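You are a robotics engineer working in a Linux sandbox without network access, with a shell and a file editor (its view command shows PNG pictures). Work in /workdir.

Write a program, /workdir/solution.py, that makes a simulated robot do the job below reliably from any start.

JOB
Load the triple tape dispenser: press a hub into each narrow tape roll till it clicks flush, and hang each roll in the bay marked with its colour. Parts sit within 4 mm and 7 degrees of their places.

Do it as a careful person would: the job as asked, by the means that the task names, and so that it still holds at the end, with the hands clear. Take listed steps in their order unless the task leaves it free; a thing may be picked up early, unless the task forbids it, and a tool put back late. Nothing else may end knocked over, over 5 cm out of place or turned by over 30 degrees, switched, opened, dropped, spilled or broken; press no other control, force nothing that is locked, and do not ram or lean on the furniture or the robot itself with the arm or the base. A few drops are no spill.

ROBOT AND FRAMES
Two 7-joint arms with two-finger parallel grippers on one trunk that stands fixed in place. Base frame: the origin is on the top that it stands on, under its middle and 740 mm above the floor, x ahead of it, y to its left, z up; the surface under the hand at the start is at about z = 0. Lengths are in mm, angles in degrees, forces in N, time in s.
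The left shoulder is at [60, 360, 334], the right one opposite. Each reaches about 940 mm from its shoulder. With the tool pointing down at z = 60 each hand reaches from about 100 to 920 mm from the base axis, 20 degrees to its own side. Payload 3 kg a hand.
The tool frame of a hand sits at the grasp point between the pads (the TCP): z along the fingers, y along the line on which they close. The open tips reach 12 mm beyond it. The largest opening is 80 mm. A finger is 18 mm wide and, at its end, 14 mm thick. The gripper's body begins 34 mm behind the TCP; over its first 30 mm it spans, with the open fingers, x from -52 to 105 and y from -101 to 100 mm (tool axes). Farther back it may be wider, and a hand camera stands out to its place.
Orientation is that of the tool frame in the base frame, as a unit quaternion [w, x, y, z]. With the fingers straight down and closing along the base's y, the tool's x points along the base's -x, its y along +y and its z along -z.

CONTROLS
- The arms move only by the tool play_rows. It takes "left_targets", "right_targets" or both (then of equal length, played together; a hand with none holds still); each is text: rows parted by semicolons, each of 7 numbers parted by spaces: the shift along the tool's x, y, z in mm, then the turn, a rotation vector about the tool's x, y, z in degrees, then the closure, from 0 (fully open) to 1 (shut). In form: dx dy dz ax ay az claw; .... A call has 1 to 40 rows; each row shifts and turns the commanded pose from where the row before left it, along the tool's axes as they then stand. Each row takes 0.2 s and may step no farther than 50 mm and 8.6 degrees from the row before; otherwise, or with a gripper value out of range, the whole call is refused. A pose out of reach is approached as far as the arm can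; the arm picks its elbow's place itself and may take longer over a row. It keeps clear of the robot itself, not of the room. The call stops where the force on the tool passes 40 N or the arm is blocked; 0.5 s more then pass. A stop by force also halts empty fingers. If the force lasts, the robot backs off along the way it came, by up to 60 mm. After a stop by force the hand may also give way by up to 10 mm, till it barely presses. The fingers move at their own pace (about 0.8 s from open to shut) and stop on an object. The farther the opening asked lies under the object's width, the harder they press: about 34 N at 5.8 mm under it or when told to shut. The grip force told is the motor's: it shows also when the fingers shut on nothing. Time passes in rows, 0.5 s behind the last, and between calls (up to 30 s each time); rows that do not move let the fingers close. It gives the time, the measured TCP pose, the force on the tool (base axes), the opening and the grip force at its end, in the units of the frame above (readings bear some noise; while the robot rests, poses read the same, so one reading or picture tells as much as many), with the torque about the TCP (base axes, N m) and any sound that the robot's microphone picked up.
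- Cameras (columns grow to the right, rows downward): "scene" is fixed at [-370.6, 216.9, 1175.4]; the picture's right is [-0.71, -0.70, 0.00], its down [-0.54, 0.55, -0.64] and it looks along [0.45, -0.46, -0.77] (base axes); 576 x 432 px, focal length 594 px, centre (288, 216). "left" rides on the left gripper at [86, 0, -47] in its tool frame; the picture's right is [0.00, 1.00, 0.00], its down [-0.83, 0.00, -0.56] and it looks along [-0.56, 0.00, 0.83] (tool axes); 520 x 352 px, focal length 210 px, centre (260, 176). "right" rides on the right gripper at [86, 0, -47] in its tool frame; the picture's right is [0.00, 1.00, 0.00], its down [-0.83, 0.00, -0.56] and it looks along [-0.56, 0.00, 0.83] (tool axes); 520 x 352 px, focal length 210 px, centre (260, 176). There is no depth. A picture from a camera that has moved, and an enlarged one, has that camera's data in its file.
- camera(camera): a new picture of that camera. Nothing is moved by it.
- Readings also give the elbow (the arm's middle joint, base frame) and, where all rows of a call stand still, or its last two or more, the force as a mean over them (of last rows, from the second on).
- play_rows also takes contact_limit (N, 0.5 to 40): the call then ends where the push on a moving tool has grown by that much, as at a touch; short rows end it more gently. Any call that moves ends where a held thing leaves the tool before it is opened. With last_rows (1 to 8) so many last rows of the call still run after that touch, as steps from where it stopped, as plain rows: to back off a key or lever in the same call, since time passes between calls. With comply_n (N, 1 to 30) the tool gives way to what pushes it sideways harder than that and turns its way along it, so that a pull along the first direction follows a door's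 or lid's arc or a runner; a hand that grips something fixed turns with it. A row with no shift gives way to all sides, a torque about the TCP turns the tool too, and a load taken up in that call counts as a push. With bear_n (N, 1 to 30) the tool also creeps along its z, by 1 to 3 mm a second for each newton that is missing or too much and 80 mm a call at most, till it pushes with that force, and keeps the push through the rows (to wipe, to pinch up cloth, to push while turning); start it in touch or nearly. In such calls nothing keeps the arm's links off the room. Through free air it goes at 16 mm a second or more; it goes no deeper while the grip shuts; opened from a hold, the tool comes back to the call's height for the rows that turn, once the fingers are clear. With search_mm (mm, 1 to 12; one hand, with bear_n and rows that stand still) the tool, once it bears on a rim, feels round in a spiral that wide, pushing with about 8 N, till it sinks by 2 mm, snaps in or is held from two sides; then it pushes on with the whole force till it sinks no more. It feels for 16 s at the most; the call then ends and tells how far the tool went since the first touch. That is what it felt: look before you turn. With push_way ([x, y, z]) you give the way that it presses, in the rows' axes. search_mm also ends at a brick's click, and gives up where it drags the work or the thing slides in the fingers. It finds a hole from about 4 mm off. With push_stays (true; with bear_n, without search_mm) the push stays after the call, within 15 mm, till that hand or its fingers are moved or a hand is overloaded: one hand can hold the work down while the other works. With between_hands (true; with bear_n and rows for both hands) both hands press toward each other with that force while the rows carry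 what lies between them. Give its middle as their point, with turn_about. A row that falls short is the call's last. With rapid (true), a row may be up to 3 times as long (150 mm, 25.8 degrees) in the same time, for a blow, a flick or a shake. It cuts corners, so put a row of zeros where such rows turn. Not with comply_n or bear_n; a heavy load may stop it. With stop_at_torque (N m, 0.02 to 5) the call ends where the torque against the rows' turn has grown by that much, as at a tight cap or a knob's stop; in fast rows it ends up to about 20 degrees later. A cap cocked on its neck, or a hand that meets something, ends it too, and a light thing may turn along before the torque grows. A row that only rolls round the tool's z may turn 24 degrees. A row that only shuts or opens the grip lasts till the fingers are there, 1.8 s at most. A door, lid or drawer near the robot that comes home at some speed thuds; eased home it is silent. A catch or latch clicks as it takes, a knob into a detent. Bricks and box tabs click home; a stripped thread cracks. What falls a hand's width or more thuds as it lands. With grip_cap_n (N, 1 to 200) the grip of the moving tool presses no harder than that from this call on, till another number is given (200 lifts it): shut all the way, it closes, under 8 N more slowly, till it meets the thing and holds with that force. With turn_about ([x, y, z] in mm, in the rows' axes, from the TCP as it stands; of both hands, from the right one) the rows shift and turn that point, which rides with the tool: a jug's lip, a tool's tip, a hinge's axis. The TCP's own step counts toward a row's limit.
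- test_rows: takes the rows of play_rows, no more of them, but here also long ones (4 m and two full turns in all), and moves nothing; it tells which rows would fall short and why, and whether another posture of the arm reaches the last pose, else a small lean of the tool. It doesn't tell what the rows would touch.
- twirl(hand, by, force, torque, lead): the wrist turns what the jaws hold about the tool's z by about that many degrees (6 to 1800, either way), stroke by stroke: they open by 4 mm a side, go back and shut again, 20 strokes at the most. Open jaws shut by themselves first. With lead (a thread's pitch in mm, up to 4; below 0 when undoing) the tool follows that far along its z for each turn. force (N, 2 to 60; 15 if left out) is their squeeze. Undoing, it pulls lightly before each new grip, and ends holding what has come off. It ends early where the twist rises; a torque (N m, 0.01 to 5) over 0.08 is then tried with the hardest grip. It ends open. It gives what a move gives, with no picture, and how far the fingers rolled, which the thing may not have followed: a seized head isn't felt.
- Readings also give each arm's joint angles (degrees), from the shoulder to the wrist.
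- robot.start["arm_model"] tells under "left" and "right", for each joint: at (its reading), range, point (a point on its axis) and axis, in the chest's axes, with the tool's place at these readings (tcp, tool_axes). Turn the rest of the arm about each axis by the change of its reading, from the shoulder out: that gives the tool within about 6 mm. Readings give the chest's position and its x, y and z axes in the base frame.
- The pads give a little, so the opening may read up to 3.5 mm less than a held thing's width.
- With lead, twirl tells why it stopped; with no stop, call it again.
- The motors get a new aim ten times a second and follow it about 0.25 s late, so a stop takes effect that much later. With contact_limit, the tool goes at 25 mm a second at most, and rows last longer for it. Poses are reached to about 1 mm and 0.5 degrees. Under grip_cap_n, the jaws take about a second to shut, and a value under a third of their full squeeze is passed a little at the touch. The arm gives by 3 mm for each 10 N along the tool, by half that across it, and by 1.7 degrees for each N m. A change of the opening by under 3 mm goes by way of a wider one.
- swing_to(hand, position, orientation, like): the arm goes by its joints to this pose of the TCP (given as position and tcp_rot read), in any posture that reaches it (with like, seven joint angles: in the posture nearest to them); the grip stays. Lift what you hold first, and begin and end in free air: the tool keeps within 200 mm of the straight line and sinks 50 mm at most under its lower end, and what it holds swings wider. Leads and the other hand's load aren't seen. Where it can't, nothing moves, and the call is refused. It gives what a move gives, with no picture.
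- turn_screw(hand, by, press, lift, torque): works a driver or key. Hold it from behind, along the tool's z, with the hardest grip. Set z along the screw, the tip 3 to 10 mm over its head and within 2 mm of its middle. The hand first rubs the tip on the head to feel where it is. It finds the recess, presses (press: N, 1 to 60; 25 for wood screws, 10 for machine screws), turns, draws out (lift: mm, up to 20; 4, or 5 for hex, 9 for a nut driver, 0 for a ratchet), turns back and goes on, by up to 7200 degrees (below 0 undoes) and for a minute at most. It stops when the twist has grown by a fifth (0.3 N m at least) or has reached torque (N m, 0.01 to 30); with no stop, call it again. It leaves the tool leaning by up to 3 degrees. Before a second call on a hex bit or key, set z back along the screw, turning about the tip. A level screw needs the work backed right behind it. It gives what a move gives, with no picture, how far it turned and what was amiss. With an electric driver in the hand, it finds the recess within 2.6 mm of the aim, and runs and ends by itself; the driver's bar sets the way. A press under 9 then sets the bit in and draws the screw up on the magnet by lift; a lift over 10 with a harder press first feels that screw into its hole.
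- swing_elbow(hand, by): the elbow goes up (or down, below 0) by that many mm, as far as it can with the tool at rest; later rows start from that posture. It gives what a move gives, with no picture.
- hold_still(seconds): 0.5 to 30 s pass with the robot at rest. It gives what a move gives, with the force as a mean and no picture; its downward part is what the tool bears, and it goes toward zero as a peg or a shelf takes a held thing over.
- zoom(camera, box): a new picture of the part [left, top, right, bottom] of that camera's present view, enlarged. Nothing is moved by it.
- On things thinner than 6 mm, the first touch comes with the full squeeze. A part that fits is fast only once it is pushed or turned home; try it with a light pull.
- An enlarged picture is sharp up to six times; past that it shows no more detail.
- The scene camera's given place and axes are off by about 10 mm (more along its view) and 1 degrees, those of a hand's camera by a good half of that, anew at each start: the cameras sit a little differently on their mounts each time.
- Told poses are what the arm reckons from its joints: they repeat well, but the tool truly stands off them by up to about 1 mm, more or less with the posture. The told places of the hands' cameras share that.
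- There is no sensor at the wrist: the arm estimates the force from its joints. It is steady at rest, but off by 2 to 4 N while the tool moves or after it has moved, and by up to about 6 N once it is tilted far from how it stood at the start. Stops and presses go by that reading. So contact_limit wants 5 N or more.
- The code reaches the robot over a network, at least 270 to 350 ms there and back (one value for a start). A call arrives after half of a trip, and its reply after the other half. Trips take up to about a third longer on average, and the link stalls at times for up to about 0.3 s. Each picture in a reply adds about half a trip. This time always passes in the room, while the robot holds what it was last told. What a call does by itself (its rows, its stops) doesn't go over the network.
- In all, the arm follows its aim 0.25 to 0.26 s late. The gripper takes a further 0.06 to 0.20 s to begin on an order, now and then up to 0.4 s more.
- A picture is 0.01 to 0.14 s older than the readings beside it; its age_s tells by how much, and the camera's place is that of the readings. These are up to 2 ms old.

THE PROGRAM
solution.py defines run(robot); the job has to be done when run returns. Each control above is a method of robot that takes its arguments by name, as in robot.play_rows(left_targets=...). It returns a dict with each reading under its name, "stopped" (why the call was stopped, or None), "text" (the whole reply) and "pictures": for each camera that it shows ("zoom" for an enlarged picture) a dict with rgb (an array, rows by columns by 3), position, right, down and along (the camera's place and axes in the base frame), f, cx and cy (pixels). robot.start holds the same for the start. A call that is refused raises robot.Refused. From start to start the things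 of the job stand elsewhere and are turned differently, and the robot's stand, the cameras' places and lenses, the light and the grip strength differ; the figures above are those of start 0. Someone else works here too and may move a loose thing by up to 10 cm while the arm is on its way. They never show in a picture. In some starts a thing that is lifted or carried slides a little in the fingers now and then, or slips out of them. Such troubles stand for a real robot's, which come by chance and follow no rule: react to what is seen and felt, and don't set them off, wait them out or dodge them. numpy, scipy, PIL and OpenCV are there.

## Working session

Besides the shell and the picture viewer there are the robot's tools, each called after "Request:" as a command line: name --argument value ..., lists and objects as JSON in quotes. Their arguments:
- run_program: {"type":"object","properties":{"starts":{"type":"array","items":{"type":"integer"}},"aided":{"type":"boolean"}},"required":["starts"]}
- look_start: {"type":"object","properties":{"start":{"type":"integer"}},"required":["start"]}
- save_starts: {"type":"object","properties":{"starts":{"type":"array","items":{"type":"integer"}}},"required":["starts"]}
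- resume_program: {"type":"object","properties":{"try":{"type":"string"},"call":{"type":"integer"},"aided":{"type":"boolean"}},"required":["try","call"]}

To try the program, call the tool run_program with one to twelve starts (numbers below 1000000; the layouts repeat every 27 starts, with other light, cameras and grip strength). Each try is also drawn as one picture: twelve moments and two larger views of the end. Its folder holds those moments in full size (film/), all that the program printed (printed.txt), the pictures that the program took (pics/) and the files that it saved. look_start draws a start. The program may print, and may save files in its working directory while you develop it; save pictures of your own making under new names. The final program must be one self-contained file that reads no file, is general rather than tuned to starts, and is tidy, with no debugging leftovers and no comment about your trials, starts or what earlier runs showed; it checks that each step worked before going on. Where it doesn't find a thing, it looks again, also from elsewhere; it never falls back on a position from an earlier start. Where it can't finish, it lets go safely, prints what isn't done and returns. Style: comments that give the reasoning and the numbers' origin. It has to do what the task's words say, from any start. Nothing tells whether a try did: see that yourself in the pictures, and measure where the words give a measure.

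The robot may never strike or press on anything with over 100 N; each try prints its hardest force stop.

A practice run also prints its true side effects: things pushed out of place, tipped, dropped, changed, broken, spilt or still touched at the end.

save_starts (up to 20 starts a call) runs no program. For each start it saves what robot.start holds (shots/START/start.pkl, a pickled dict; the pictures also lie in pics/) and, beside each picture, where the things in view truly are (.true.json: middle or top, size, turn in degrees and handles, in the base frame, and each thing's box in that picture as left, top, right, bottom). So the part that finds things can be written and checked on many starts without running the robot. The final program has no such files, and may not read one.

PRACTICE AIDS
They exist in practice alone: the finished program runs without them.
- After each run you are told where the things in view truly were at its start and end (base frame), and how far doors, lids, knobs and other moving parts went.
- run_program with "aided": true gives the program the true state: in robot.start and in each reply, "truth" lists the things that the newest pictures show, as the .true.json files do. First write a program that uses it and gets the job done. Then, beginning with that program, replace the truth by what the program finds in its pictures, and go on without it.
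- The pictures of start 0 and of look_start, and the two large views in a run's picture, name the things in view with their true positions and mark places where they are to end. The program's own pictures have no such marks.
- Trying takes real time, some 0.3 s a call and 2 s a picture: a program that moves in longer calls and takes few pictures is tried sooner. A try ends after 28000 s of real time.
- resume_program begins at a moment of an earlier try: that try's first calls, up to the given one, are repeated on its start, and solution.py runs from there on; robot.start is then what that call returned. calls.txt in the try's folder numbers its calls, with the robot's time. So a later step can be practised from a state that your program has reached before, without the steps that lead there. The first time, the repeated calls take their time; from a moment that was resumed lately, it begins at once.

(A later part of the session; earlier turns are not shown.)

View /workdir/dev/m0.png

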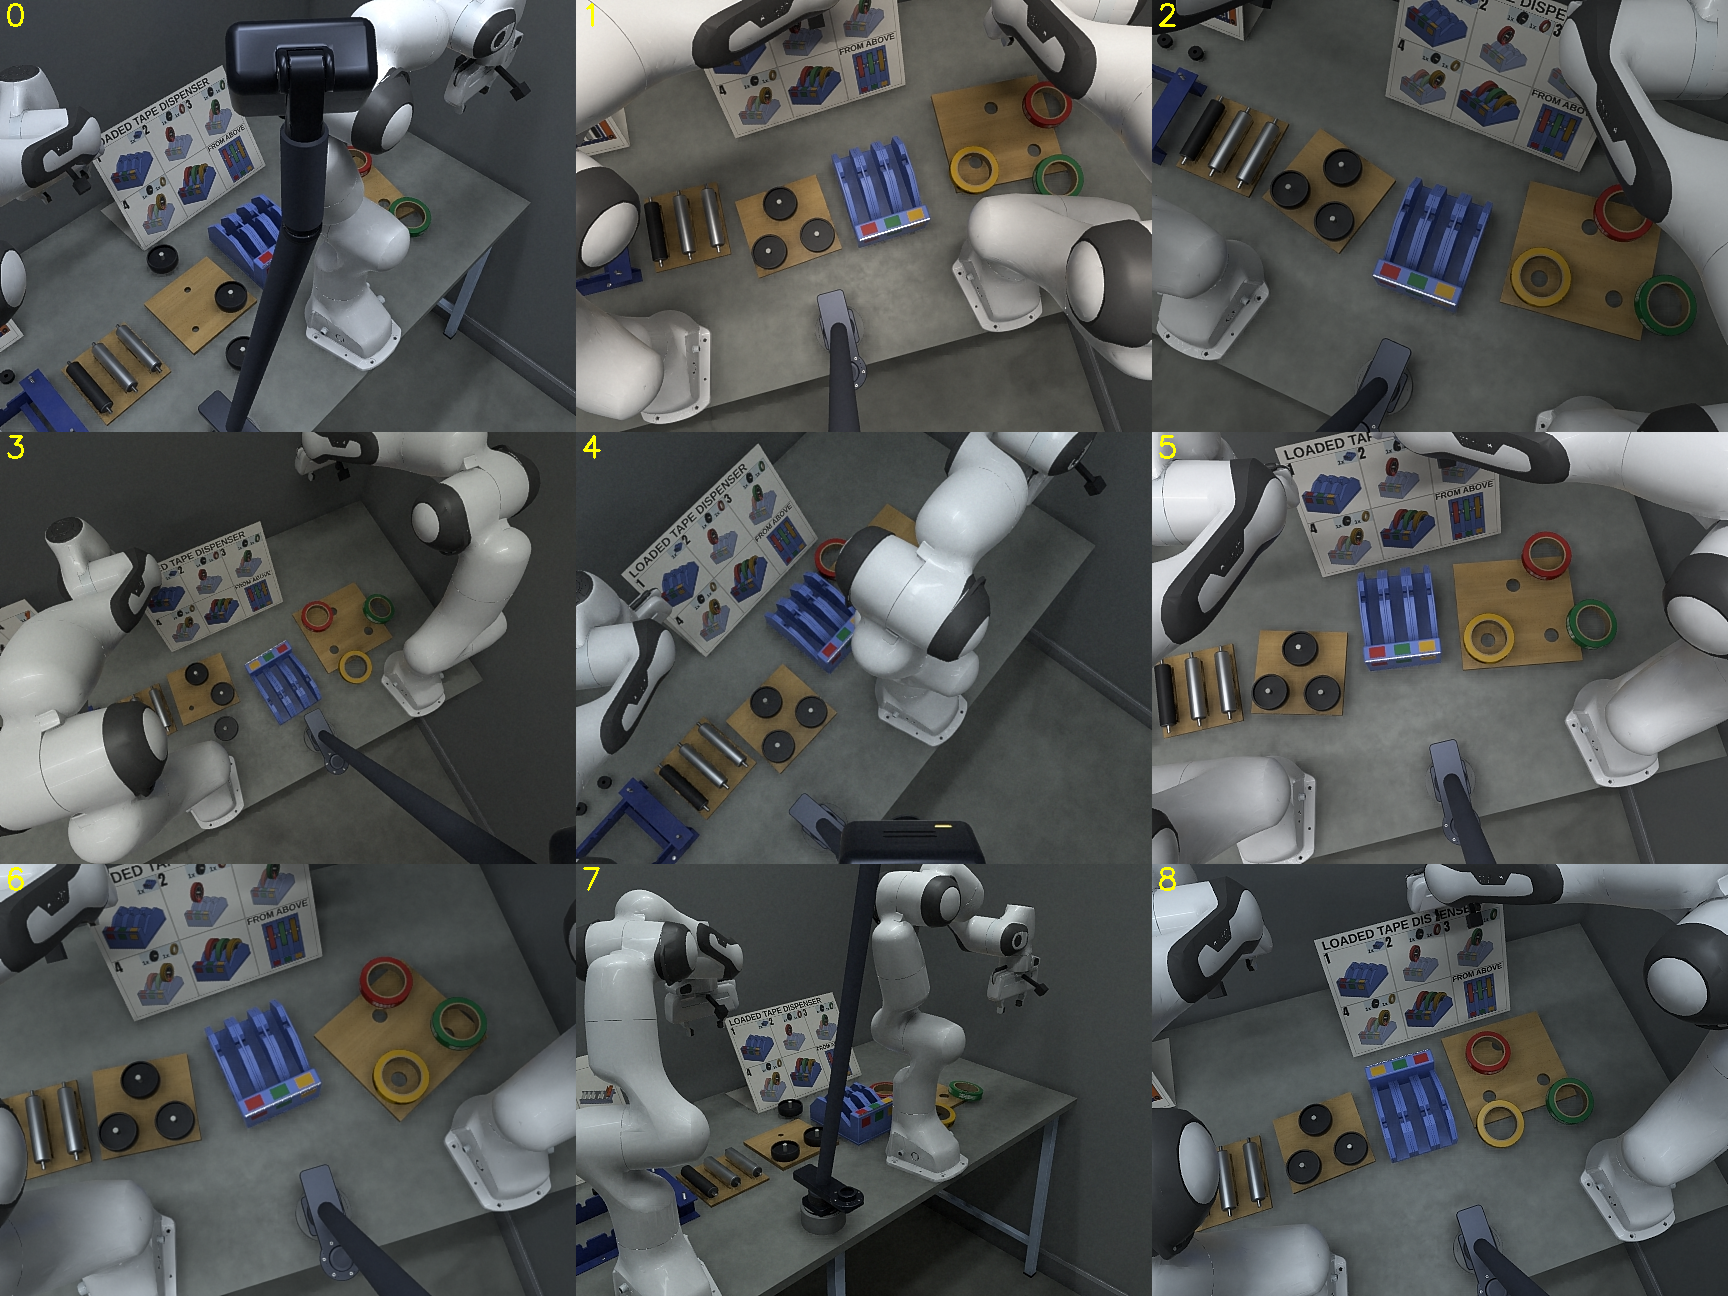

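```bash
cd /workdir; cat > solution.py <<'E'
import numpy as np
def run(robot):
    print(robot.start.keys())
    print(robot.start['truth'])
    for box in ([120,0,360,150],[195,130,305,240],[90,190,200,290],[295,90,475,245],[215,75,285,130],[280,50,350,115]):
        r=robot.zoom(camera='scene',box=box)
        print(r['text'], {k:(v if k!='rgb' else v.shape) for k,v in r['pictures']['zoom'].items()})
    r=robot.play_rows(right_targets='0 0 0 0 0 0 0')
    print(r['text']); print(r.keys(), r['pictures'].keys())
    print([m for m in dir(robot)])
E
```

```text
(no output)
```

Request:
run_program --starts '[5]' --aided true

```text
start 5: the program ran to its end; ended at 5 s after 7 calls; force stops 0; side effects: none; picture: runs/004_start5/film.png
truly, at the start (base frame, mm): triple tape dispenser middle [355.0, 28.0, 46.0], turned -96.0 degrees; narrow red tape roll middle [426.0, -323.0, 24.0], turned 5.0 degrees; narrow green tape roll middle [250.0, -377.0, 20.0], turned 43.0 degrees; narrow yellow tape roll middle [268.0, -149.0, 24.0], turned -178.0 degrees; tape hub middle [257.0, 323.0, 24.0], turned 76.0 degrees; tape hub middle [335.0, 248.0, 24.0], turned 76.0 degrees; tape hub middle [231.0, 219.0, 24.0], turned 76.0 degrees; tape loading leaflet middle [598.0, -29.0, 133.0], turned -88.0 degrees; hub board middle [289.0, 259.0, 6.0], turned -104.0 degrees; steel roller middle [300.0, 413.0, 23.0], turned 90.0 degrees; steel roller middle [300.0, 475.0, 23.0], turned 90.0 degrees; tape roll board middle [318.0, -227.0, 6.0], turned -98.0 degrees; roller board middle [300.0, 475.0, 7.0], turned -90.0 degrees
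truly, at the end (base frame, mm): triple tape dispenser middle [355.0, 28.0, 46.0], turned -96.0 degrees; narrow red tape roll middle [426.0, -323.0, 24.0], turned 5.0 degrees; narrow green tape roll middle [250.0, -377.0, 20.0], turned 43.0 degrees; narrow yellow tape roll middle [268.0, -149.0, 24.0], turned -178.0 degrees; tape hub middle [257.0, 323.0, 24.0], turned 76.0 degrees; tape hub middle [335.0, 248.0, 24.0], turned 76.0 degrees; tape hub middle [231.0, 219.0, 24.0], turned 76.0 degrees; tape loading leaflet middle [598.0, -29.0, 133.0], turned -88.0 degrees; hub board middle [289.0, 259.0, 6.0], turned -104.0 degrees; steel roller middle [300.0, 413.0, 23.0], turned 90.0 degrees; steel roller middle [300.0, 475.0, 23.0], turned 90.0 degrees; tape roll board middle [318.0, -227.0, 6.0], turned -98.0 degrees; roller board middle [300.0, 475.0, 7.0], turned -90.0 degrees
 -0.2155]), 'along': array([ 0.2098, -0.0491, -0.9765]), 'f': 1403.1, 'cx': 17.7, 'cy': 351.2, 'age_s': 0.027, 'rgb': (432, 576, 3)}
7.86 times; it has an f, cx and cy of its own {'position': array([  33.7,   37.5, 1047.8]), 'right': array([-0.2278, -0.9737,  0.    ]), 'down': array([-0.9508,  0.2225, -0.2155]), 'along': array([ 0.2098, -0.0491, -0.9765]), 'f': 3954.3, 'cx': 586.5, 'cy': 1107.5, 'age_s': 0.018, 'rgb': (432, 576, 3)}
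6.65 times; it has an f, cx and cy of its own {'position': array([  33.7,   37.5, 1047.8]), 'right': array([-0.2278, -0.9737,  0.    ]), 'down': array([-0.9508,  0.2225, -0.2155]), 'along': array([ 0.2098, -0.0491, -0.9765]), 'f': 3345.9, 'cx': 108.6, 'cy': 1103.3, 'age_s': 0.033, 'rgb': (432, 576, 3)}
time: 4.5
left_position: [472.8, 238.5, 332.0]
left_tcp_rot: [0.0, -0.001, 1.0, 0.0]
left_contact_force: [-0.7, -0.5, 0.2]
left_mean force: [-0.66, -0.43, 0.26]
left_torque: [0.08, -0.13, -0.08]
left_opening: 80.0
left_grasp_force: 0.1
left_joint angles: [6.0, -20.5, 9.8, 140.1, 3.9, 60.2, 13.3]
left_elbow: [24.1, 350.1, 657.9]
right_position: [552.7, -89.9, 345.2]
right_tcp_rot: [0.0, 0.0, 1.0, 0.0]
right_contact_force: [1.2, 0.7, 0.1]
right_mean force: [1.11, 0.55, 0.09]
right_torque: [-0.14, 0.1, -0.03]
right_opening: 80.0
right_grasp_force: 0.1
right_joint angles: [23.3, 1.9, 5.5, 114.2, -0.2, 63.9, 28.8]
right_elbow: [142.0, -316.0, 646.9]
right joints allow a turn about the tool's z of: [90.0, -230.0]
chest position: [-0.1, 0.0, 334.1]
chest axes: [[1.0, 0.0, 0.0], [0.0, 1.0, 0.0], [0.0, 0.0, 1.0]]
dict_keys(['stopped', 'text', 'time', 'left_position', 'left_tcp_rot', 'left_contact_force', 'left_mean force', 'left_torque', 'left_opening', 'left_grasp_force', 'left_joint angles', 'left_elbow', 'right_position', 'right_tcp_rot', 'right_contact_force', 'right_mean force', 'right_torque', 'right_opening', 'right_grasp_force', 'right_joint angles', 'right_elbow', "right joints allow a turn about the tool's z of", 'chest position', 'chest axes', 'truth', 'pictures']) dict_keys([])
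['Refused', '__class__', '__delattr__', '__dict__', '__dir__', '__doc__', '__eq__', '__firstlineno__', '__format__', '__ge__', '__getattr__', '__getattribute__', '__getstate__', '__gt__', '__hash__', '__init__', '__init_subclass__', '__le__', '__lt__', '__module__', '__ne__', '__new__', '__reduce__', '__reduce_ex__', '__repr__', '__setattr__', '__sizeof__', '__static_attributes__', '__str__', '__subclasshook__', '__weakref__', '_answer', '_n', 'start']
```

```bash
cd /workdir; ls runs/004_start5 runs/004_start5/pics; cat runs/004_start5/calls.txt; cat > dev/mont.py <<'E'
import sys,cv2,numpy as np
out=sys.argv[1]; n=int(sys.argv[2]); fs=sys.argv[3:]
ims=[cv2.imread(f) for f in fs]
H=max(i.shape[0] for i in ims);W=max(i.shape[1] for i in ims)
rows=(len(ims)+n-1)//n
M=np.zeros((rows*H,n*W,3),np.uint8)
for k,i in enumerate(ims):
    i=i.copy(); cv2.putText(i,fs[k].split('/')[-1][:-4],(3,14),0,0.5,(0,255,255),1)
    M[k//n*H:k//n*H+i.shape[0],k%n*W:k%n*W+i.shape[1]]=i
cv2.imwrite(out,M)
E
python3 dev/mont.py dev/a.png 3 runs/004_start5/pics/*zoom*.png
```

```text
runs/004_start5:
calls.txt
film
film.png
pics
printed.txt
solution.py

runs/004_start5/pics:
000_left.json
000_left.png
000_right.json
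000_right.png
000_scene.json
000_scene.png
001_zoom.json
001_zoom.png
002_zoom.json
002_zoom.png
003_zoom.json
003_zoom.png
004_zoom.json
004_zoom.png
005_zoom.json
005_zoom.png
006_zoom.json
006_zoom.png
1 0.3 s zoom
2 0.9 s zoom
3 1.5 s zoom
4 2.0 s zoom
5 2.6 s zoom
6 3.1 s zoom
7 4.5 s play_rows
```

View /workdir/dev/a.png

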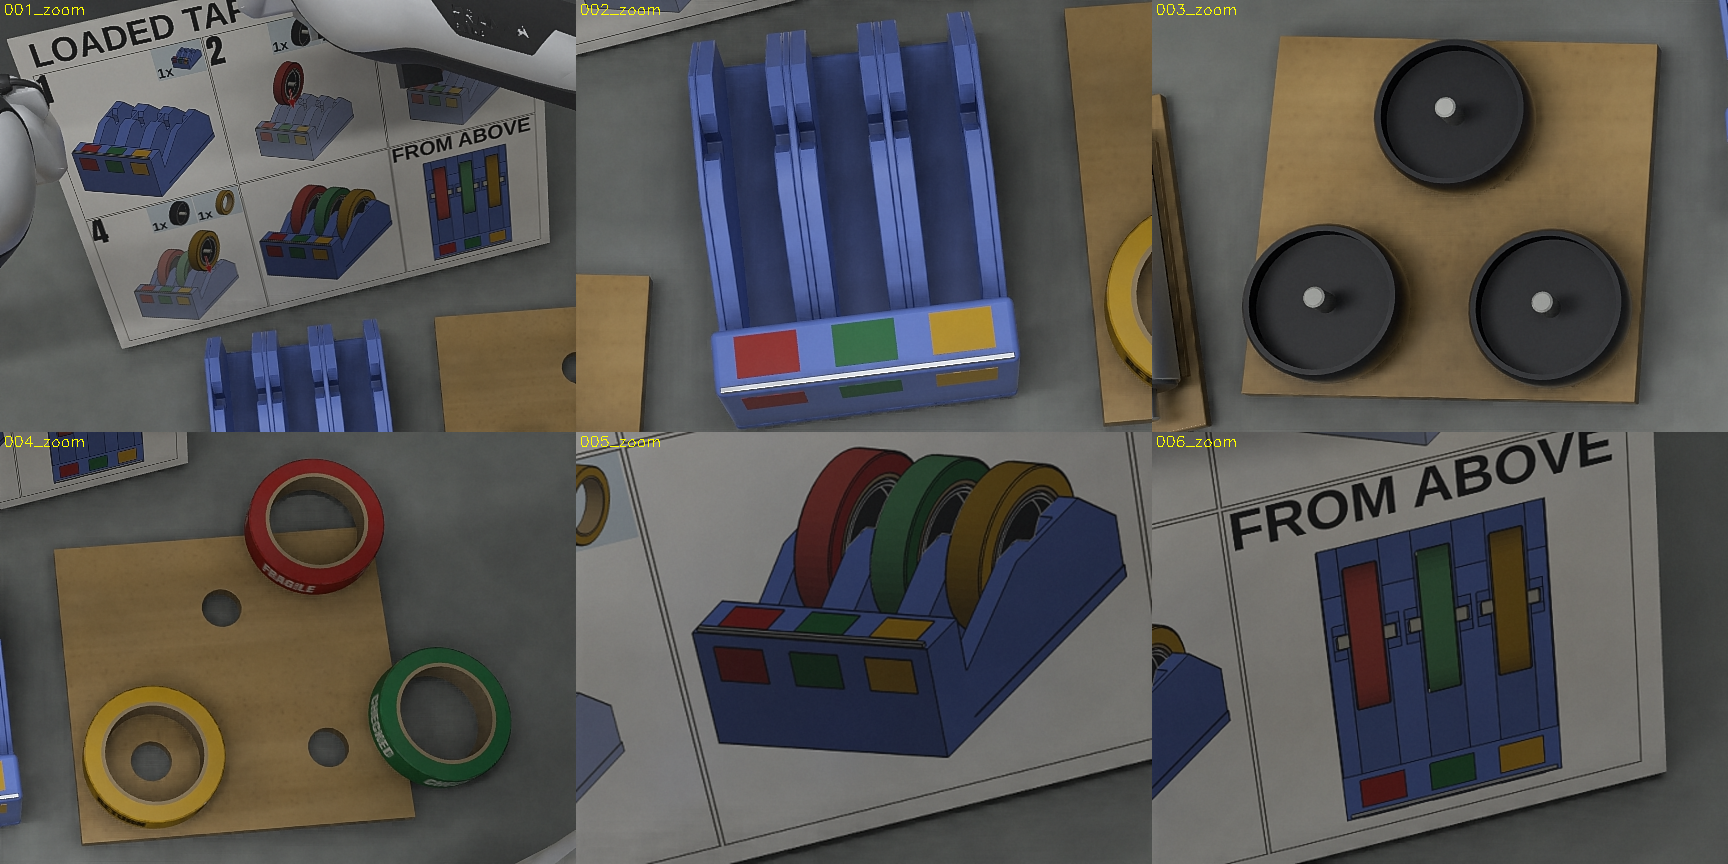

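```bash
cd /workdir; head -c 1500 runs/004_start5/printed.txt; echo; python3 - <<'E'
import pickle,numpy as np
np.set_printoptions(precision=2,suppress=True)
for i in (0,1,5):
    s=pickle.load(open(f'shots/{i}/start.pkl','rb'))
    for h in ('left','right'):
        m=s['arm_model'][h]
        P=np.array(m['point']);A=np.array(m['axis']);q=np.radians(m['at']);t=np.array(m['tcp']);R=np.array(m['tool_axes']).T
        from scipy.spatial.transform import Rotation as Ro
        for j in range(7):
            r=Ro.from_rotvec(-q[j]*A[j]/np.linalg.norm(A[j])).as_matrix()
            p=P[j].copy()
            P[j+1:]=(P[j+1:]-p)@r.T+p;A[j+1:]=A[j+1:]@r.T;t=r@(t-p)+p;R=r@R
        if i==0: print(h,np.hstack([P,A]))
        print(t,R.ravel())
        pic=s['pictures'][h]
        w,x,y,z=s[h+'_tcp_rot'];Rt=Ro.from_quat([x,y,z,w]).as_matrix()
        print('cam',Rt.T@(pic['position']-s[h+'_position']),(Rt.T@pic['along']).round(4).tolist(),pic['f'])
E
```

```text
dict_keys(['stopped', 'text', 'time', 'left_position', 'left_tcp_rot', 'left_contact_force', 'left_torque', 'left_opening', 'left_grasp_force', 'left_joint angles', 'left_elbow', 'right_position', 'right_tcp_rot', 'right_contact_force', 'right_torque', 'right_opening', 'right_grasp_force', 'right_joint angles', 'right_elbow', 'chest position', 'chest axes', 'truth', 'pictures', 'arm_model'])
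[{'name': 'triple tape dispenser', 'centre': [355.0, 28.0, 46.0], 'size': [156.0, 210.0, 92.0], 'yaw': -96.0, 'tilt': 0, 'foot_top_z': [0.0, 92.0]}, {'name': 'narrow red tape roll', 'centre': [426.0, -323.0, 24.0], 'size': [108.0, 108.0, 24.0], 'yaw': 5.0, 'tilt': 0, 'foot_top_z': [12.0, 36.0]}, {'name': 'narrow green tape roll', 'centre': [250.0, -377.0, 20.0], 'size': [108.0, 108.0, 24.0], 'yaw': 43.0, 'tilt': 9, 'foot_top_z': [-3.0, 43.0]}, {'name': 'narrow yellow tape roll', 'centre': [268.0, -149.0, 24.0], 'size': [108.0, 108.0, 24.0], 'yaw': -178.0, 'tilt': 0, 'foot_top_z': [12.0, 36.0]}, {'name': 'tape hub', 'centre': [257.0, 323.0, 24.0], 'size': [75.0, 75.0, 42.0], 'yaw': 76.0, 'tilt': 0, 'foot_top_z': [3.0, 45.0]}, {'name': 'tape hub', 'centre': [335.0, 248.0, 24.0], 'size': [75.0, 75.0, 42.0], 'yaw': 76.0, 'tilt': 0, 'foot_top_z': [3.0, 45.0]}, {'name': 'tape hub', 'centre': [231.0, 219.0, 24.0], 'size': [75.0, 75.0, 42.0], 'yaw': 76.0, 'tilt': 0, 'foot_top_z': [3.0, 45.0]}, {'name': 'tape loading leaflet', 'centre': [598.0, -29.0, 133.0], 'size': [420.0, 193.0, 265.0], 'yaw': 
left [[ 60.   360.     0.     0.     0.    -1.  ]
 [ 60.   360.     0.    -0.     1.     0.  ]
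 [ 59.99 359.93 316.02  -0.    -0.    -1.  ]
 [142.46 359.99 316.     0.     1.     0.  ]
 [ 59.93 360.03 700.03   0.    -0.    -1.  ]
 [ 59.93 360.03 700.03   0.     1.     0.  ]
 [-28.09 360.06 806.98   0.     0.    -1.  ]]
[-28.03 360.05 906.98] [ 1.  0. -0. -0.  1. -0.  0.  0.  1.]
cam [ 86.69  -0.31 -47.03] [-0.5631, -0.0018, 0.8265] 210.5
right [[  60.   -360.      0.      0.      0.      1.  ]
 [  60.   -360.      0.     -0.      1.      0.  ]
 [  60.06 -359.95  316.05    0.     -0.      1.  ]
 [ 142.52 -360.01  316.05   -0.      1.      0.  ]
 [  60.08 -360.04  700.1     0.      0.      1.  ]
 [  60.08 -360.04  700.1    -0.      1.     -0.  ]
 [ -27.87 -360.05  807.08   -0.      0.      1.  ]]
[ -27.91 -360.07  907.08] [ 1. -0. -0.  0.  1.  0.  0. -0.  1.]
cam [ 86.1   0.8 -47.7] [-0.5629, -0.0014, 0.8266] 210.5
[-27.97 359.93 906.99] [ 1. -0. -0.  0.  1.  0.  0. -0.  1.]
cam [ 85.1   0.8 -47. ] [-0.5617, -0.0011, 0.8273] 210.5
[ -27.78 -359.95  907.09] [ 1. -0.  0.  0.  1.  0. -0. -0.  1.]
cam [ 84.8   -0.13 -47.7 ] [-0.5619, -0.0018, 0.8272] 210.5
[-28.07 360.08 907.07] [ 1. -0. -0.  0.  1.  0.  0. -0.  1.]
cam [ 85.5    0.67 -47.4 ] [-0.5622, -0.0008, 0.827] 210.5
[ -28.06 -359.98  907.05] [ 1. -0. -0.  0.  1.  0.  0. -0.  1.]
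cam [ 84.7  -0.3 -47.8] [-0.5621, -0.0009, 0.8271] 210.5
```

View /workdir/runs/004_start5/film.png

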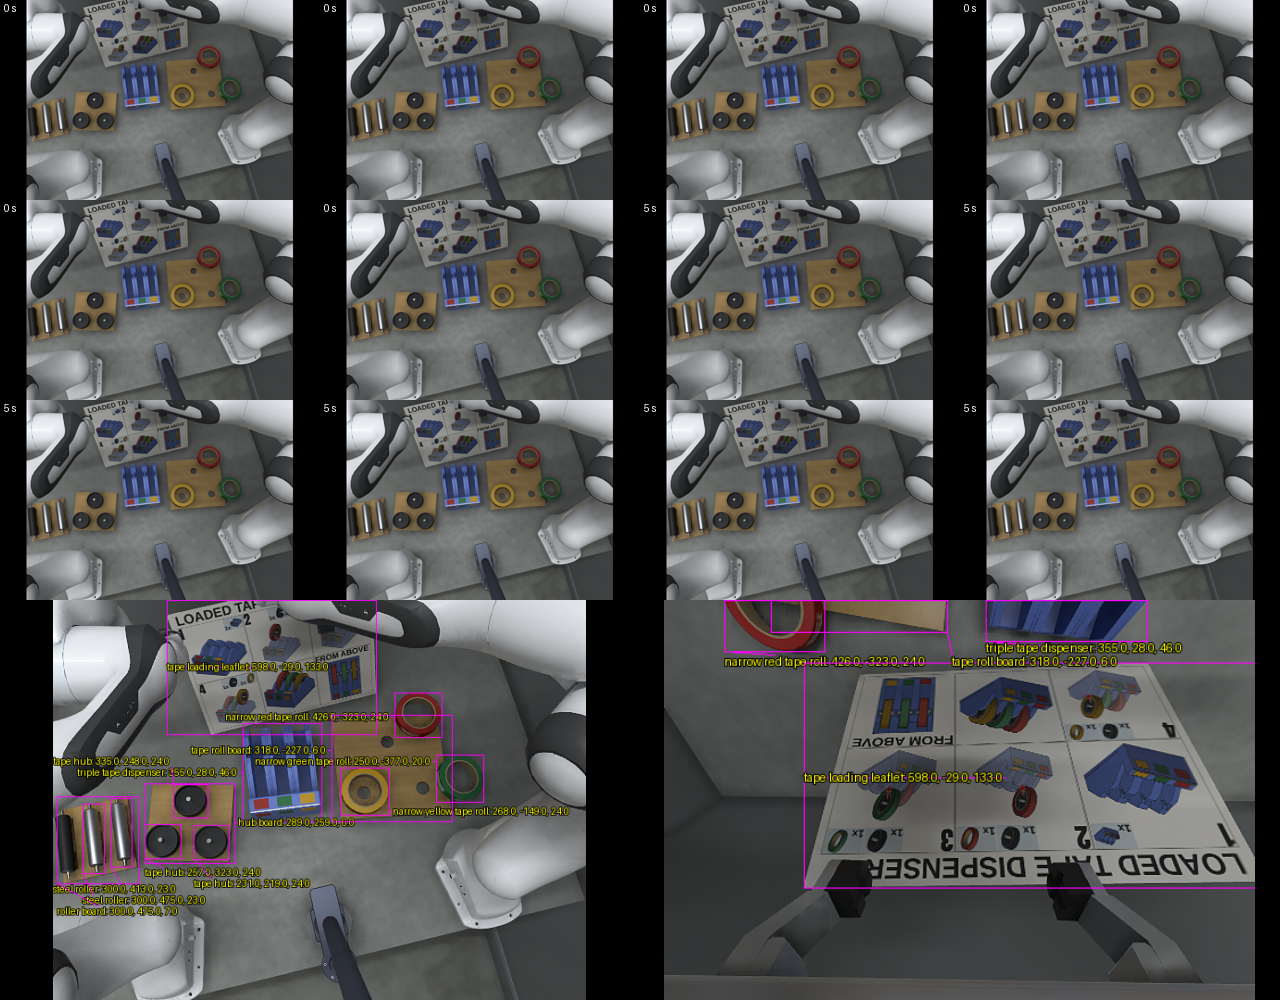

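```bash
cd /workdir; cat > dev/lib0.py <<'E'
import numpy as np, pickle, time
from scipy.spatial.transform import Rotation as Ro
np.set_printoptions(precision=1,suppress=True,linewidth=200)
def rot(v): return Ro.from_rotvec(np.radians(np.asarray(v,float))).as_matrix()
def rvec(R): return np.degrees(Ro.from_matrix(R).as_rotvec())
def unit(v): v=np.asarray(v,float); return v/np.linalg.norm(v)
def down(yaw):
    # camera side (tool x) points along yaw
    c,s=np.cos(np.radians(yaw)),np.sin(np.radians(yaw))
    return np.array([[c,s,0],[s,-c,0],[0,0,-1.]])
def frame(z,x):
    z=unit(z);x=unit(np.asarray(x,float)-z*np.dot(x,z));return np.c_[x,np.cross(z,x),z]
class Bot:
    def __init__(s,robot):
        s.r=robot;s.last=robot.start;s.grip={h:(1.0 if robot.start[h+'_grasp_force']>5 else max(0,1-robot.start[h+'_opening']/80)) for h in('left','right')};s.n=0
    def pose(s,h):
        w,x,y,z=s.last[h+'_tcp_rot'];return np.array(s.last[h+'_position']),Ro.from_quat([x,y,z,w]).as_matrix()
    def show(s,h,tag=''):
        r=s.last
        known=('time','left','right','chest')
        extra=[l for l in r['text'].split('\n') if not l.startswith(known)]
        print(tag,h[0],r['time'],r[h+'_position'],'F',r[h+'_contact_force'],'op',r[h+'_opening'],r[h+'_grasp_force'],'q',np.round(r[h+'_joint angles']).astype(int).tolist(),r['stopped'] or '',extra or '')
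    def rows(s,h,way,step=40,ang=8):
        p,R=s.pose(h);out=[]
        for P,Q in way:
            P=np.asarray(P,float);Q=R if Q is None else Q
            rv=rvec(R.T@Q);n=max(1,int(np.ceil(max(np.linalg.norm(P-p)/step,np.linalg.norm(rv)/ang))))
            d=(P-p)/n
            for i in range(n):
                out.append([*(R.T@d),*(rv/n),s.grip[h]]);R=R@rot(rv/n)
            p=P
        return out
    def play(s,h,rows,tag='',**k):
        for i in range(0,len(rows),40):
            s.last=s.r.play_rows(**{h+'_targets':';'.join(' '.join('%.3f'%v for v in r) for r in rows[i:i+40])},**k)
            if s.last['stopped']:break
        s.show(h,tag);return s.last
    def move(s,h,P,Q=None,step=40,tag='',**k): return s.play(h,s.rows(h,[(P,Q)],step),tag,**k)
    def rel(s,h,d,**k): return s.move(h,s.pose(h)[0]+d,**k)
    def jaw(s,h,w,**k):
        s.grip[h]=1-w/80;return s.play(h,[[0]*6+[s.grip[h]]],'jaw',**k)
    def still(s,h,n,**k): return s.play(h,[[0]*6+[s.grip[h]]]*n,'still',**k)
    def swing(s,h,P,Q,like=None):
        x,y,z,w=Ro.from_matrix(Q).as_quat()
        k={} if like is None else dict(like=[float(v) for v in like])
        s.last=s.r.swing_to(hand=h,position=[float(v) for v in P],orientation=[w,x,y,z],**k);s.show(h,'swing')
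    def pic(s,c,box=None):
        r=s.r.camera(camera=c) if box is None else s.r.zoom(camera=c,box=[int(v) for v in box])
        p=r['pictures'][c if box is None else 'zoom'];s.truth=r.get('truth')
        if c!='scene':
            P,R=s.pose(c);print('  cam',np.round(R.T@(p['position']-P),2).tolist(),np.round(R.T@p['along'],4).tolist(),p['f'],p['rgb'].shape,list(r.keys())[:5])
        return p
    def zoom_at(s,X,size,c='scene'):
        p=s.r.start['pictures'].get('scene') or s.pic('scene');s.r.start['pictures']['scene']=p
        d=np.asarray(X)-p['position'];z=d@p['along'];u=p['cx']+p['f']*(d@p['right'])/z;v=p['cy']+p['f']*(d@p['down'])/z;w=size/2*p['f']/z
        return s.pic(c,[max(0,u-w*4/3),max(0,v-w),min(576,u+w*4/3),min(432,v+w)])
    def things(s,key):
        return [t for t in s.truth if key in t['name']]
    def tell(s):
        for t in s.truth:
            if 'tape' in t['name'] and 'leaf' not in t['name']: print('    T',t['name'],t['centre'],t['yaw'],t['tilt'])
E
cat dev/lib0.py > solution.py; cat >> solution.py <<'E'
def run(robot):
    b=Bot(robot)
    b.move('left',[400,450,350])
    D=np.array([355,28,0.])
    b.move('right',[380,28,330]);b.pic('right')
    b.move('right',[400,28,170],down(174));b.pic('right');b.pic('right',[160,100,360,235])
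    b.move('right',[390,0,150],down(-96));b.pic('right');b.pic('right',[160,60,360,195])
    # side view of the dispenser wall
    b.move('right',[350,-170,200],down(-96))
    b.move('right',[350,-140,130],rot([45,0,0])@down(-90));b.pic('right');b.pic('right',[110,0,410,200])
    b.move('right',[350,-170,300],down(-96))
    b.move('right',[330,250,250],down(-120));b.pic('right')
    b.move('right',[335,248,70],down(-120));b.pic('right');b.pic('right',[160,100,360,235])
    b.move('right',[330,200,300],down(-120))
    b.move('right',[330,-50,300],down(180))
    b.move('left',[330,200,330],rot([-56,0,0])@down(90));b.pic('left');b.pic('left',[130,80,390,256])
    b.move('right',[330,-50,300],down(90));b.pic('left');b.pic('left',[130,80,390,256]);b.jaw('right',24);b.pic('left',[200,110,320,200])
    b.pic('right')
E
```

```text
(no output)
```

Request:
run_program --starts '[5]' --aided true

```text
start 5: the program ran to its end; ended at 43 s after 30 calls; force stops 0; side effects: none; picture: runs/005_start5/film.png
truly, at the start (base frame, mm): triple tape dispenser middle [355.0, 28.0, 46.0], turned -96.0 degrees; narrow red tape roll middle [426.0, -323.0, 24.0], turned 5.0 degrees; narrow green tape roll middle [250.0, -377.0, 20.0], turned 43.0 degrees; narrow yellow tape roll middle [268.0, -149.0, 24.0], turned -178.0 degrees; tape hub middle [257.0, 323.0, 24.0], turned 76.0 degrees; tape hub middle [335.0, 248.0, 24.0], turned 76.0 degrees; tape hub middle [231.0, 219.0, 24.0], turned 76.0 degrees; tape loading leaflet middle [598.0, -29.0, 133.0], turned -88.0 degrees; hub board middle [289.0, 259.0, 6.0], turned -104.0 degrees; steel roller middle [300.0, 413.0, 23.0], turned 90.0 degrees; steel roller middle [300.0, 475.0, 23.0], turned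 90.0 degrees; tape roll board middle [318.0, -227.0, 6.0], turned -98.0 degrees; roller board middle [300.0, 475.0, 7.0], turned -90.0 degrees
truly, at the end (base frame, mm): triple tape dispenser middle [355.0, 28.0, 46.0], turned -96.0 degrees; narrow red tape roll middle [426.0, -323.0, 24.0], turned 5.0 degrees; narrow green tape roll middle [250.0, -377.0, 20.0], turned 43.0 degrees; narrow yellow tape roll middle [268.0, -149.0, 24.0], turned -178.0 degrees; tape hub middle [257.0, 323.0, 24.0], turned 76.0 degrees; tape hub middle [335.0, 248.0, 24.0], turned 76.0 degrees; tape hub middle [231.0, 219.0, 24.0], turned 76.0 degrees; hub board middle [289.0, 259.0, 6.0], turned -104.0 degrees; tape loading leaflet middle [598.0, -29.0, 133.0], turned -88.0 degrees; tape roll board middle [318.0, -227.0, 6.0], turned -98.0 degrees; steel roller middle [300.0, 413.0, 23.0], turned 90.0 degrees; steel roller middle [300.0, 475.0, 23.0], turned 90.0 degrees; roller board middle [300.0, 475.0, 7.0], turned -90.0 degrees
8] F [1.5, 1.2, -0.3] op 80.0 0.1 q [19, -23, 16, 164, 11, 38, -58]  
 r 16.3 [350.0, -140.1, 129.6] F [0.4, -0.2, 1.6] op 80.0 0.1 q [48, -5, -20, 163, 93, 37, -148]  
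  cam [85.81, -0.63, -48.06] [-0.5612, -0.0, 0.8277] 210.5 (352, 520, 3) ['stopped', 'text', 'taken', 'truth', 'pictures']
  cam [85.74, -0.63, -48.13] [-0.561, 0.0001, 0.8278] 364.9 (352, 520, 3) ['stopped', 'text', '1.73 times; it has an f, cx and cy of its own', 'truth', 'pictures']
 r 19.7 [351.4, -170.9, 300.4] F [0.4, 0.9, -0.5] op 80.0 0.0 q [18, -35, 14, 156, 10, 59, -59]  
 r 22.8 [328.7, 250.5, 251.8] F [-0.6, -0.3, 0.7] op 80.0 0.1 q [37, 29, 35, 96, -18, 61, 17]  
  cam [85.8, -0.7, -47.24] [-0.5639, 0.0012, 0.8259] 210.5 (352, 520, 3) ['stopped', 'text', 'taken', 'truth', 'pictures']
 r 25.4 [336.4, 249.8, 70.3] F [-0.7, 0.5, 0.5] op 80.0 0.0 q [42, 45, 26, 98, -27, 43, 22]  
  cam [86.08, -0.61, -47.18] [-0.562, -0.0004, 0.827] 210.5 (352, 520, 3) ['stopped', 'text', 'taken', 'truth', 'pictures']
  cam [86.03, -0.69, -47.28] [-0.5621, -0.0004, 0.827] 547.4 (352, 520, 3) ['stopped', 'text', '2.60 times; it has an f, cx and cy of its own', 'truth', 'pictures']
 r 28.7 [328.4, 198.8, 299.7] F [1.9, 1.9, 0.2] op 80.0 0.1 q [29, 17, 38, 105, -12, 61, 12]  
 r 31.2 [330.0, -50.2, 301.3] F [0.5, 2.0, 0.2] op 80.0 0.0 q [20, -25, 28, 146, 14, 57, 38]  
 l 34.6 [330.2, 200.4, 329.9] F [-1.9, 1.3, -1.9] op 80.0 0.0 q [43, -61, -40, 174, 27, 46, -91]  
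  cam [86.73, 0.06, -47.87] [-0.5652, 0.0022, 0.825] 210.5 (352, 520, 3) ['stopped', 'text', 'taken', 'truth', 'pictures']
  cam [86.73, -0.04, -47.87] [-0.5651, 0.0027, 0.825] 421.1 (352, 520, 3) ['stopped', 'text', '2.00 times; it has an f, cx and cy of its own', 'truth', 'pictures']
 r 39.2 [330.4, -50.5, 299.5] F [0.1, 1.0, 1.1] op 80.0 0.2 q [-2, -32, 48, 145, 27, 61, 118]  
  cam [86.61, 0.24, -47.89] [-0.564, 0.0008, 0.8258] 210.5 (352, 520, 3) ['stopped', 'text', 'taken', 'truth', 'pictures']
  cam [86.61, 0.24, -47.89] [-0.564, 0.0008, 0.8258] 421.1 (352, 520, 3) ['stopped', 'text', '2.00 times; it has an f, cx and cy of its own', 'truth', 'pictures']
jaw r 42.0 [330.3, -50.5, 299.4] F [0.6, 1.6, 1.4] op 23.6 0.1 q [-1, -32, 48, 145, 27, 61, 118]  
  cam [86.61, 0.24, -47.89] [-0.564, 0.0007, 0.8258] 823.5 (352, 520, 3) ['stopped', 'text', '3.91 times; it has an f, cx and cy of its own', 'truth', 'pictures']
  cam [85.91, 0.88, -47.9] [-0.5639, -0.0007, 0.8258] 210.5 (352, 520, 3) ['stopped', 'text', 'taken', 'truth', 'pictures']
```

```bash
cd /workdir; head -12 runs/005_start5/printed.txt; python3 dev/mont.py dev/a.png 3 $(ls runs/005_start5/pics/*.png | grep -v 000_ | head -9);python3 dev/mont.py dev/b.png 3 $(ls runs/005_start5/pics/*.png | grep -v 000_ | tail -n +10)
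```

```text
 l 2.0 [399.9, 449.2, 350.6] F [-1.3, -0.1, 0.0] op 80.0 0.1 q [-5, -37, -8, 150, -5, 66, -10]  
 r 4.1 [379.6, 27.4, 330.2] F [1.7, 0.0, 0.0] op 80.0 0.0 q [33, -8, 17, 128, 2, 60, 49]  
  cam [85.1, -0.4, -47.97] [-0.5602, 0.0006, 0.8283] 210.5 (352, 520, 3) ['stopped', 'text', 'taken', 'truth', 'pictures']
 r 6.5 [400.0, 27.7, 170.1] F [-0.3, 0.0, 0.6] op 80.0 0.1 q [32, 9, 17, 134, -4, 38, 58]  
  cam [85.15, -0.03, -47.47] [-0.5625, 0.0003, 0.8268] 210.5 (352, 520, 3) ['stopped', 'text', 'taken', 'truth', 'pictures']
  cam [85.14, -0.13, -47.57] [-0.5626, 0.0004, 0.8267] 547.4 (352, 520, 3) ['stopped', 'text', '2.60 times; it has an f, cx and cy of its own', 'truth', 'pictures']
 r 11.1 [390.1, 0.8, 149.7] F [1.3, 1.2, 1.0] op 80.0 0.0 q [22, 9, 25, 140, -6, 33, -32]  
  cam [86.05, -0.68, -47.94] [-0.5604, -0.0012, 0.8282] 210.5 (352, 520, 3) ['stopped', 'text', 'taken', 'truth', 'pictures']
  cam [86.05, -0.68, -48.04] [-0.5604, -0.0016, 0.8282] 547.4 (352, 520, 3) ['stopped', 'text', '2.60 times; it has an f, cx and cy of its own', 'truth', 'pictures']
 r 14.2 [349.0, -170.5, 199.8] F [1.5, 1.2, -0.3] op 80.0 0.1 q [19, -23, 16, 164, 11, 38, -58]  
 r 16.3 [350.0, -140.1, 129.6] F [0.4, -0.2, 1.6] op 80.0 0.1 q [48, -5, -20, 163, 93, 37, -148]  
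  cam [85.81, -0.63, -48.06] [-0.5612, -0.0, 0.8277] 210.5 (352, 520, 3) ['stopped', 'text', 'taken', 'truth', 'pictures']
```

View /workdir/dev/a.png

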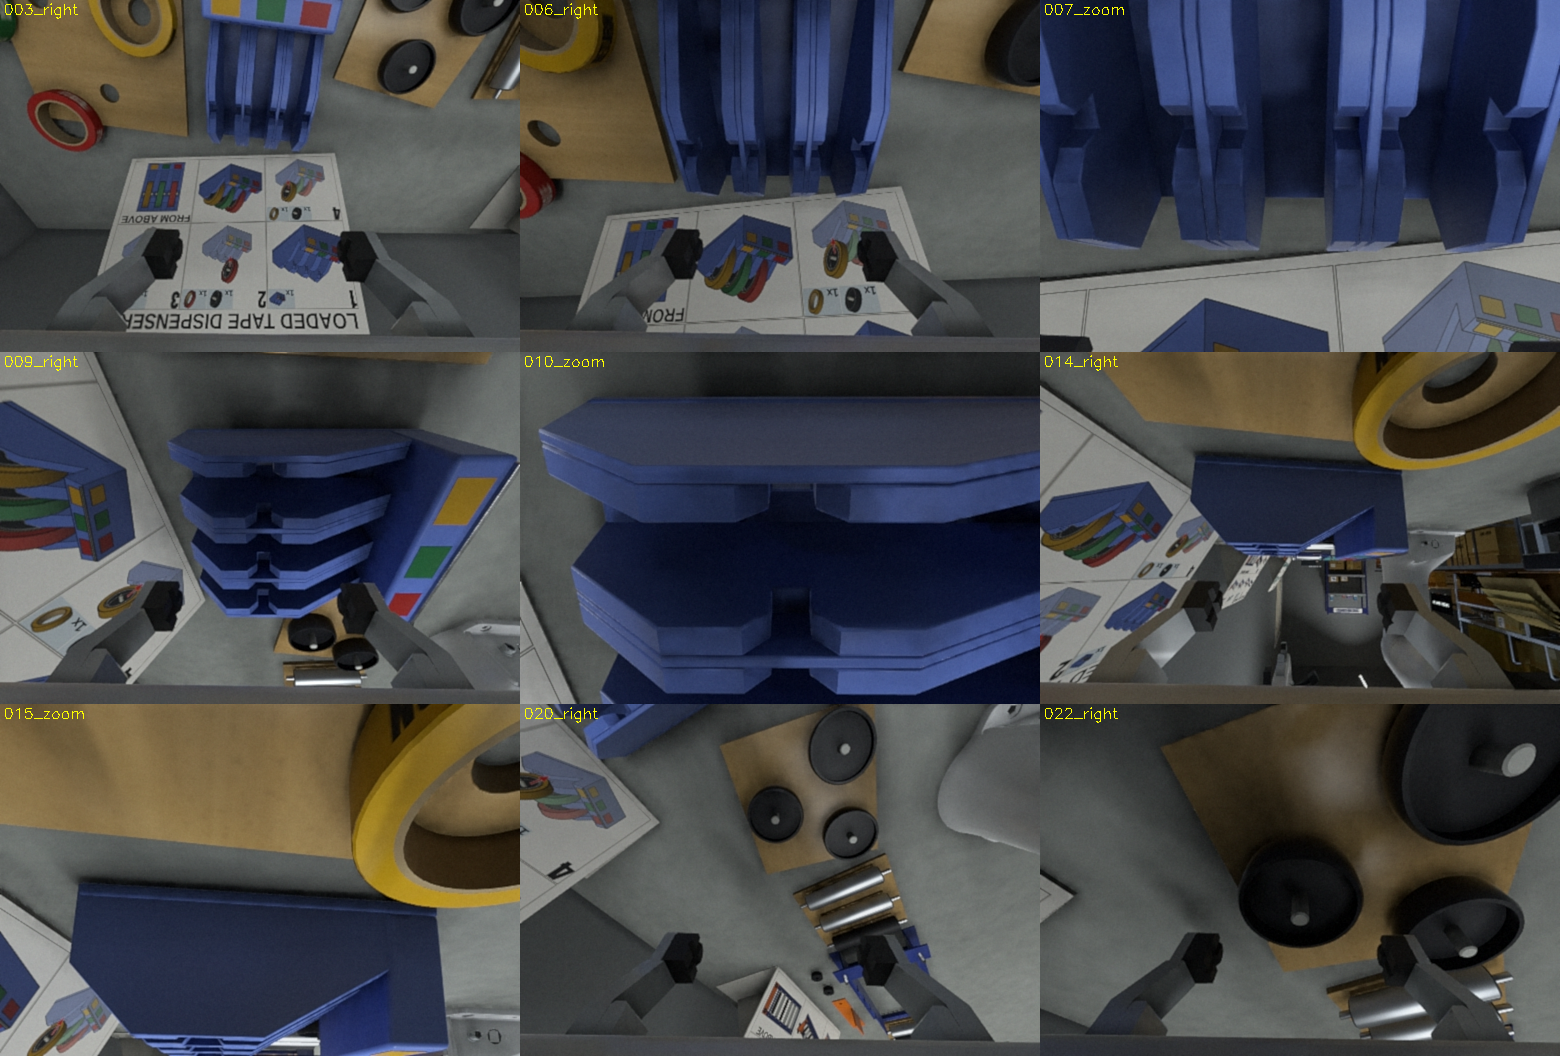

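View /workdir/dev/b.png

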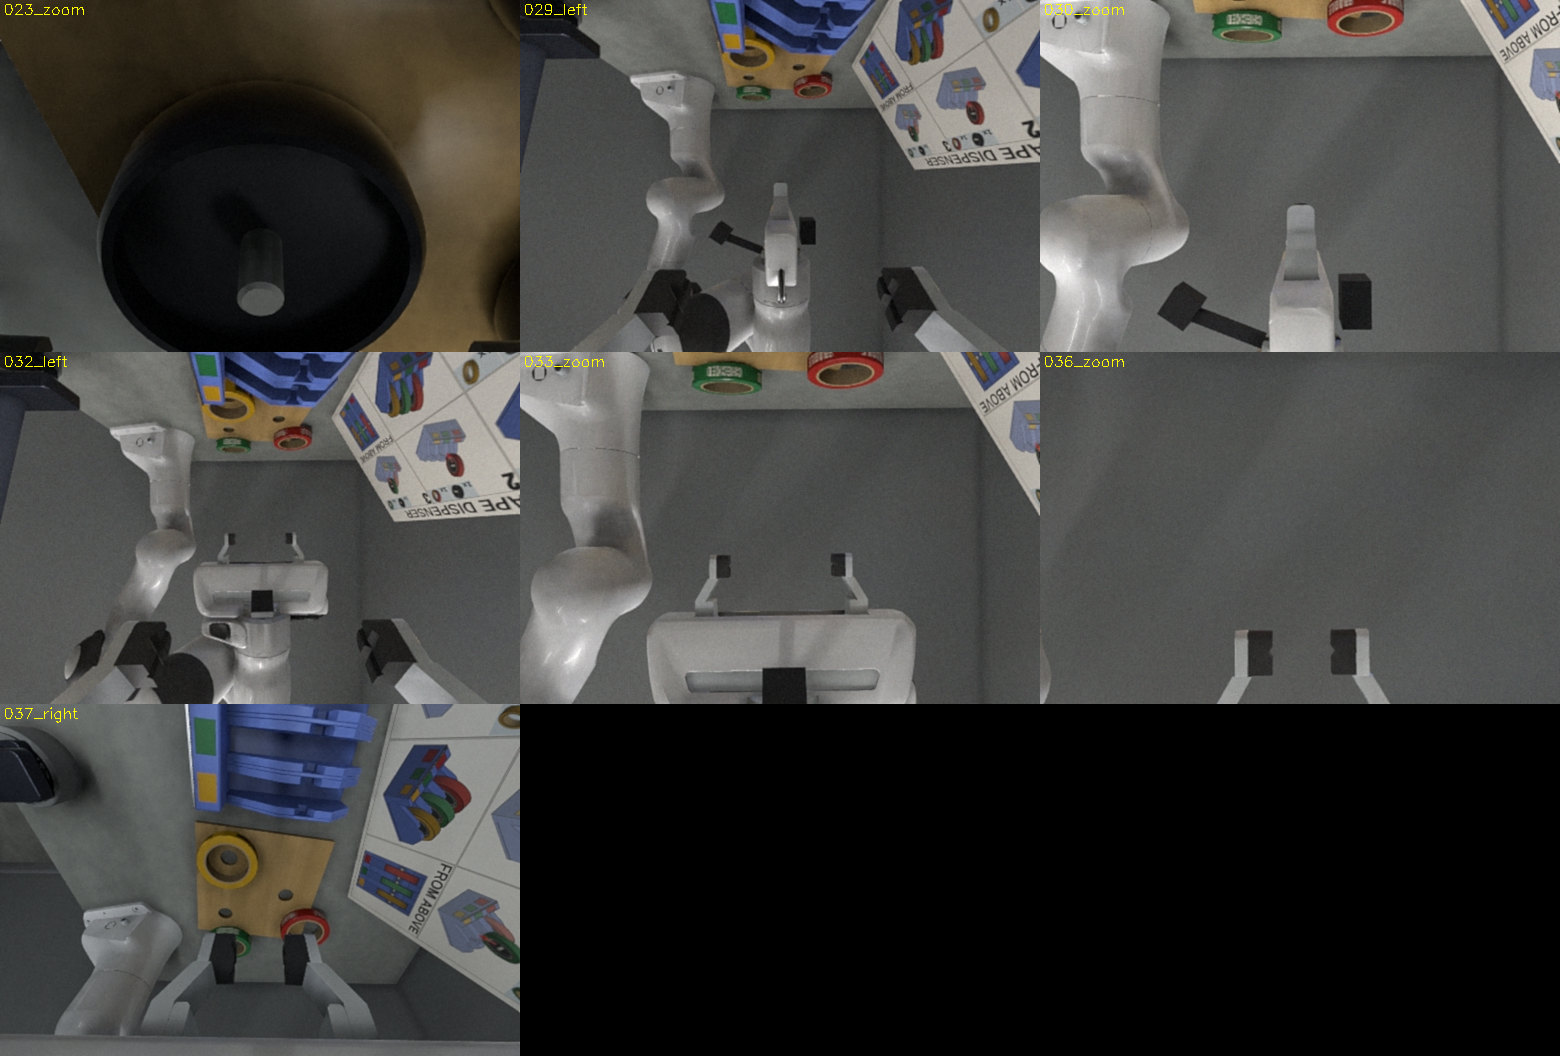

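```bash
cd /workdir; cat dev/lib0.py > solution.py; cat >> solution.py <<'E'
def run(robot):
    b=Bot(robot);h='right'
    b.move('left',[400,450,350])
    b.move(h,[300,0,250])
    for d in (20,20,20,20,-20,-20,-20,-20):
        b.play(h,[[0,d,0,0,0,0,0]]);b.still(h,3)
    b.jaw(h,28)
    b.move(h,[231,219,150],down(-120))
    b.move(h,[231,219,70]);b.move(h,[231,219,70])
    b.move(h,[231,219,20],contact_limit=6)
    b.move(h,[231,219,41]);b.jaw(h,0)
    b.move(h,[231,219,160]);b.pic(h);b.tell()
    b.move(h,[268,-149,160],down(-120));b.pic(h)
    b.move(h,[268,-149,75]);b.move(h,[268,-149,70]);b.pic(h);b.tell()
    b.move(h,[268,-149,35],contact_limit=6);b.pic(h);b.tell()
    for f in (8,14,20,26,30):
        b.still(h,8,bear_n=f);b.truth=b.last['truth'];b.tell()
    b.pic(h);b.tell()
    b.move(h,[268,-149,120]);b.still(h,4);b.pic(h);b.tell()
E
```

```text
(no output)
```

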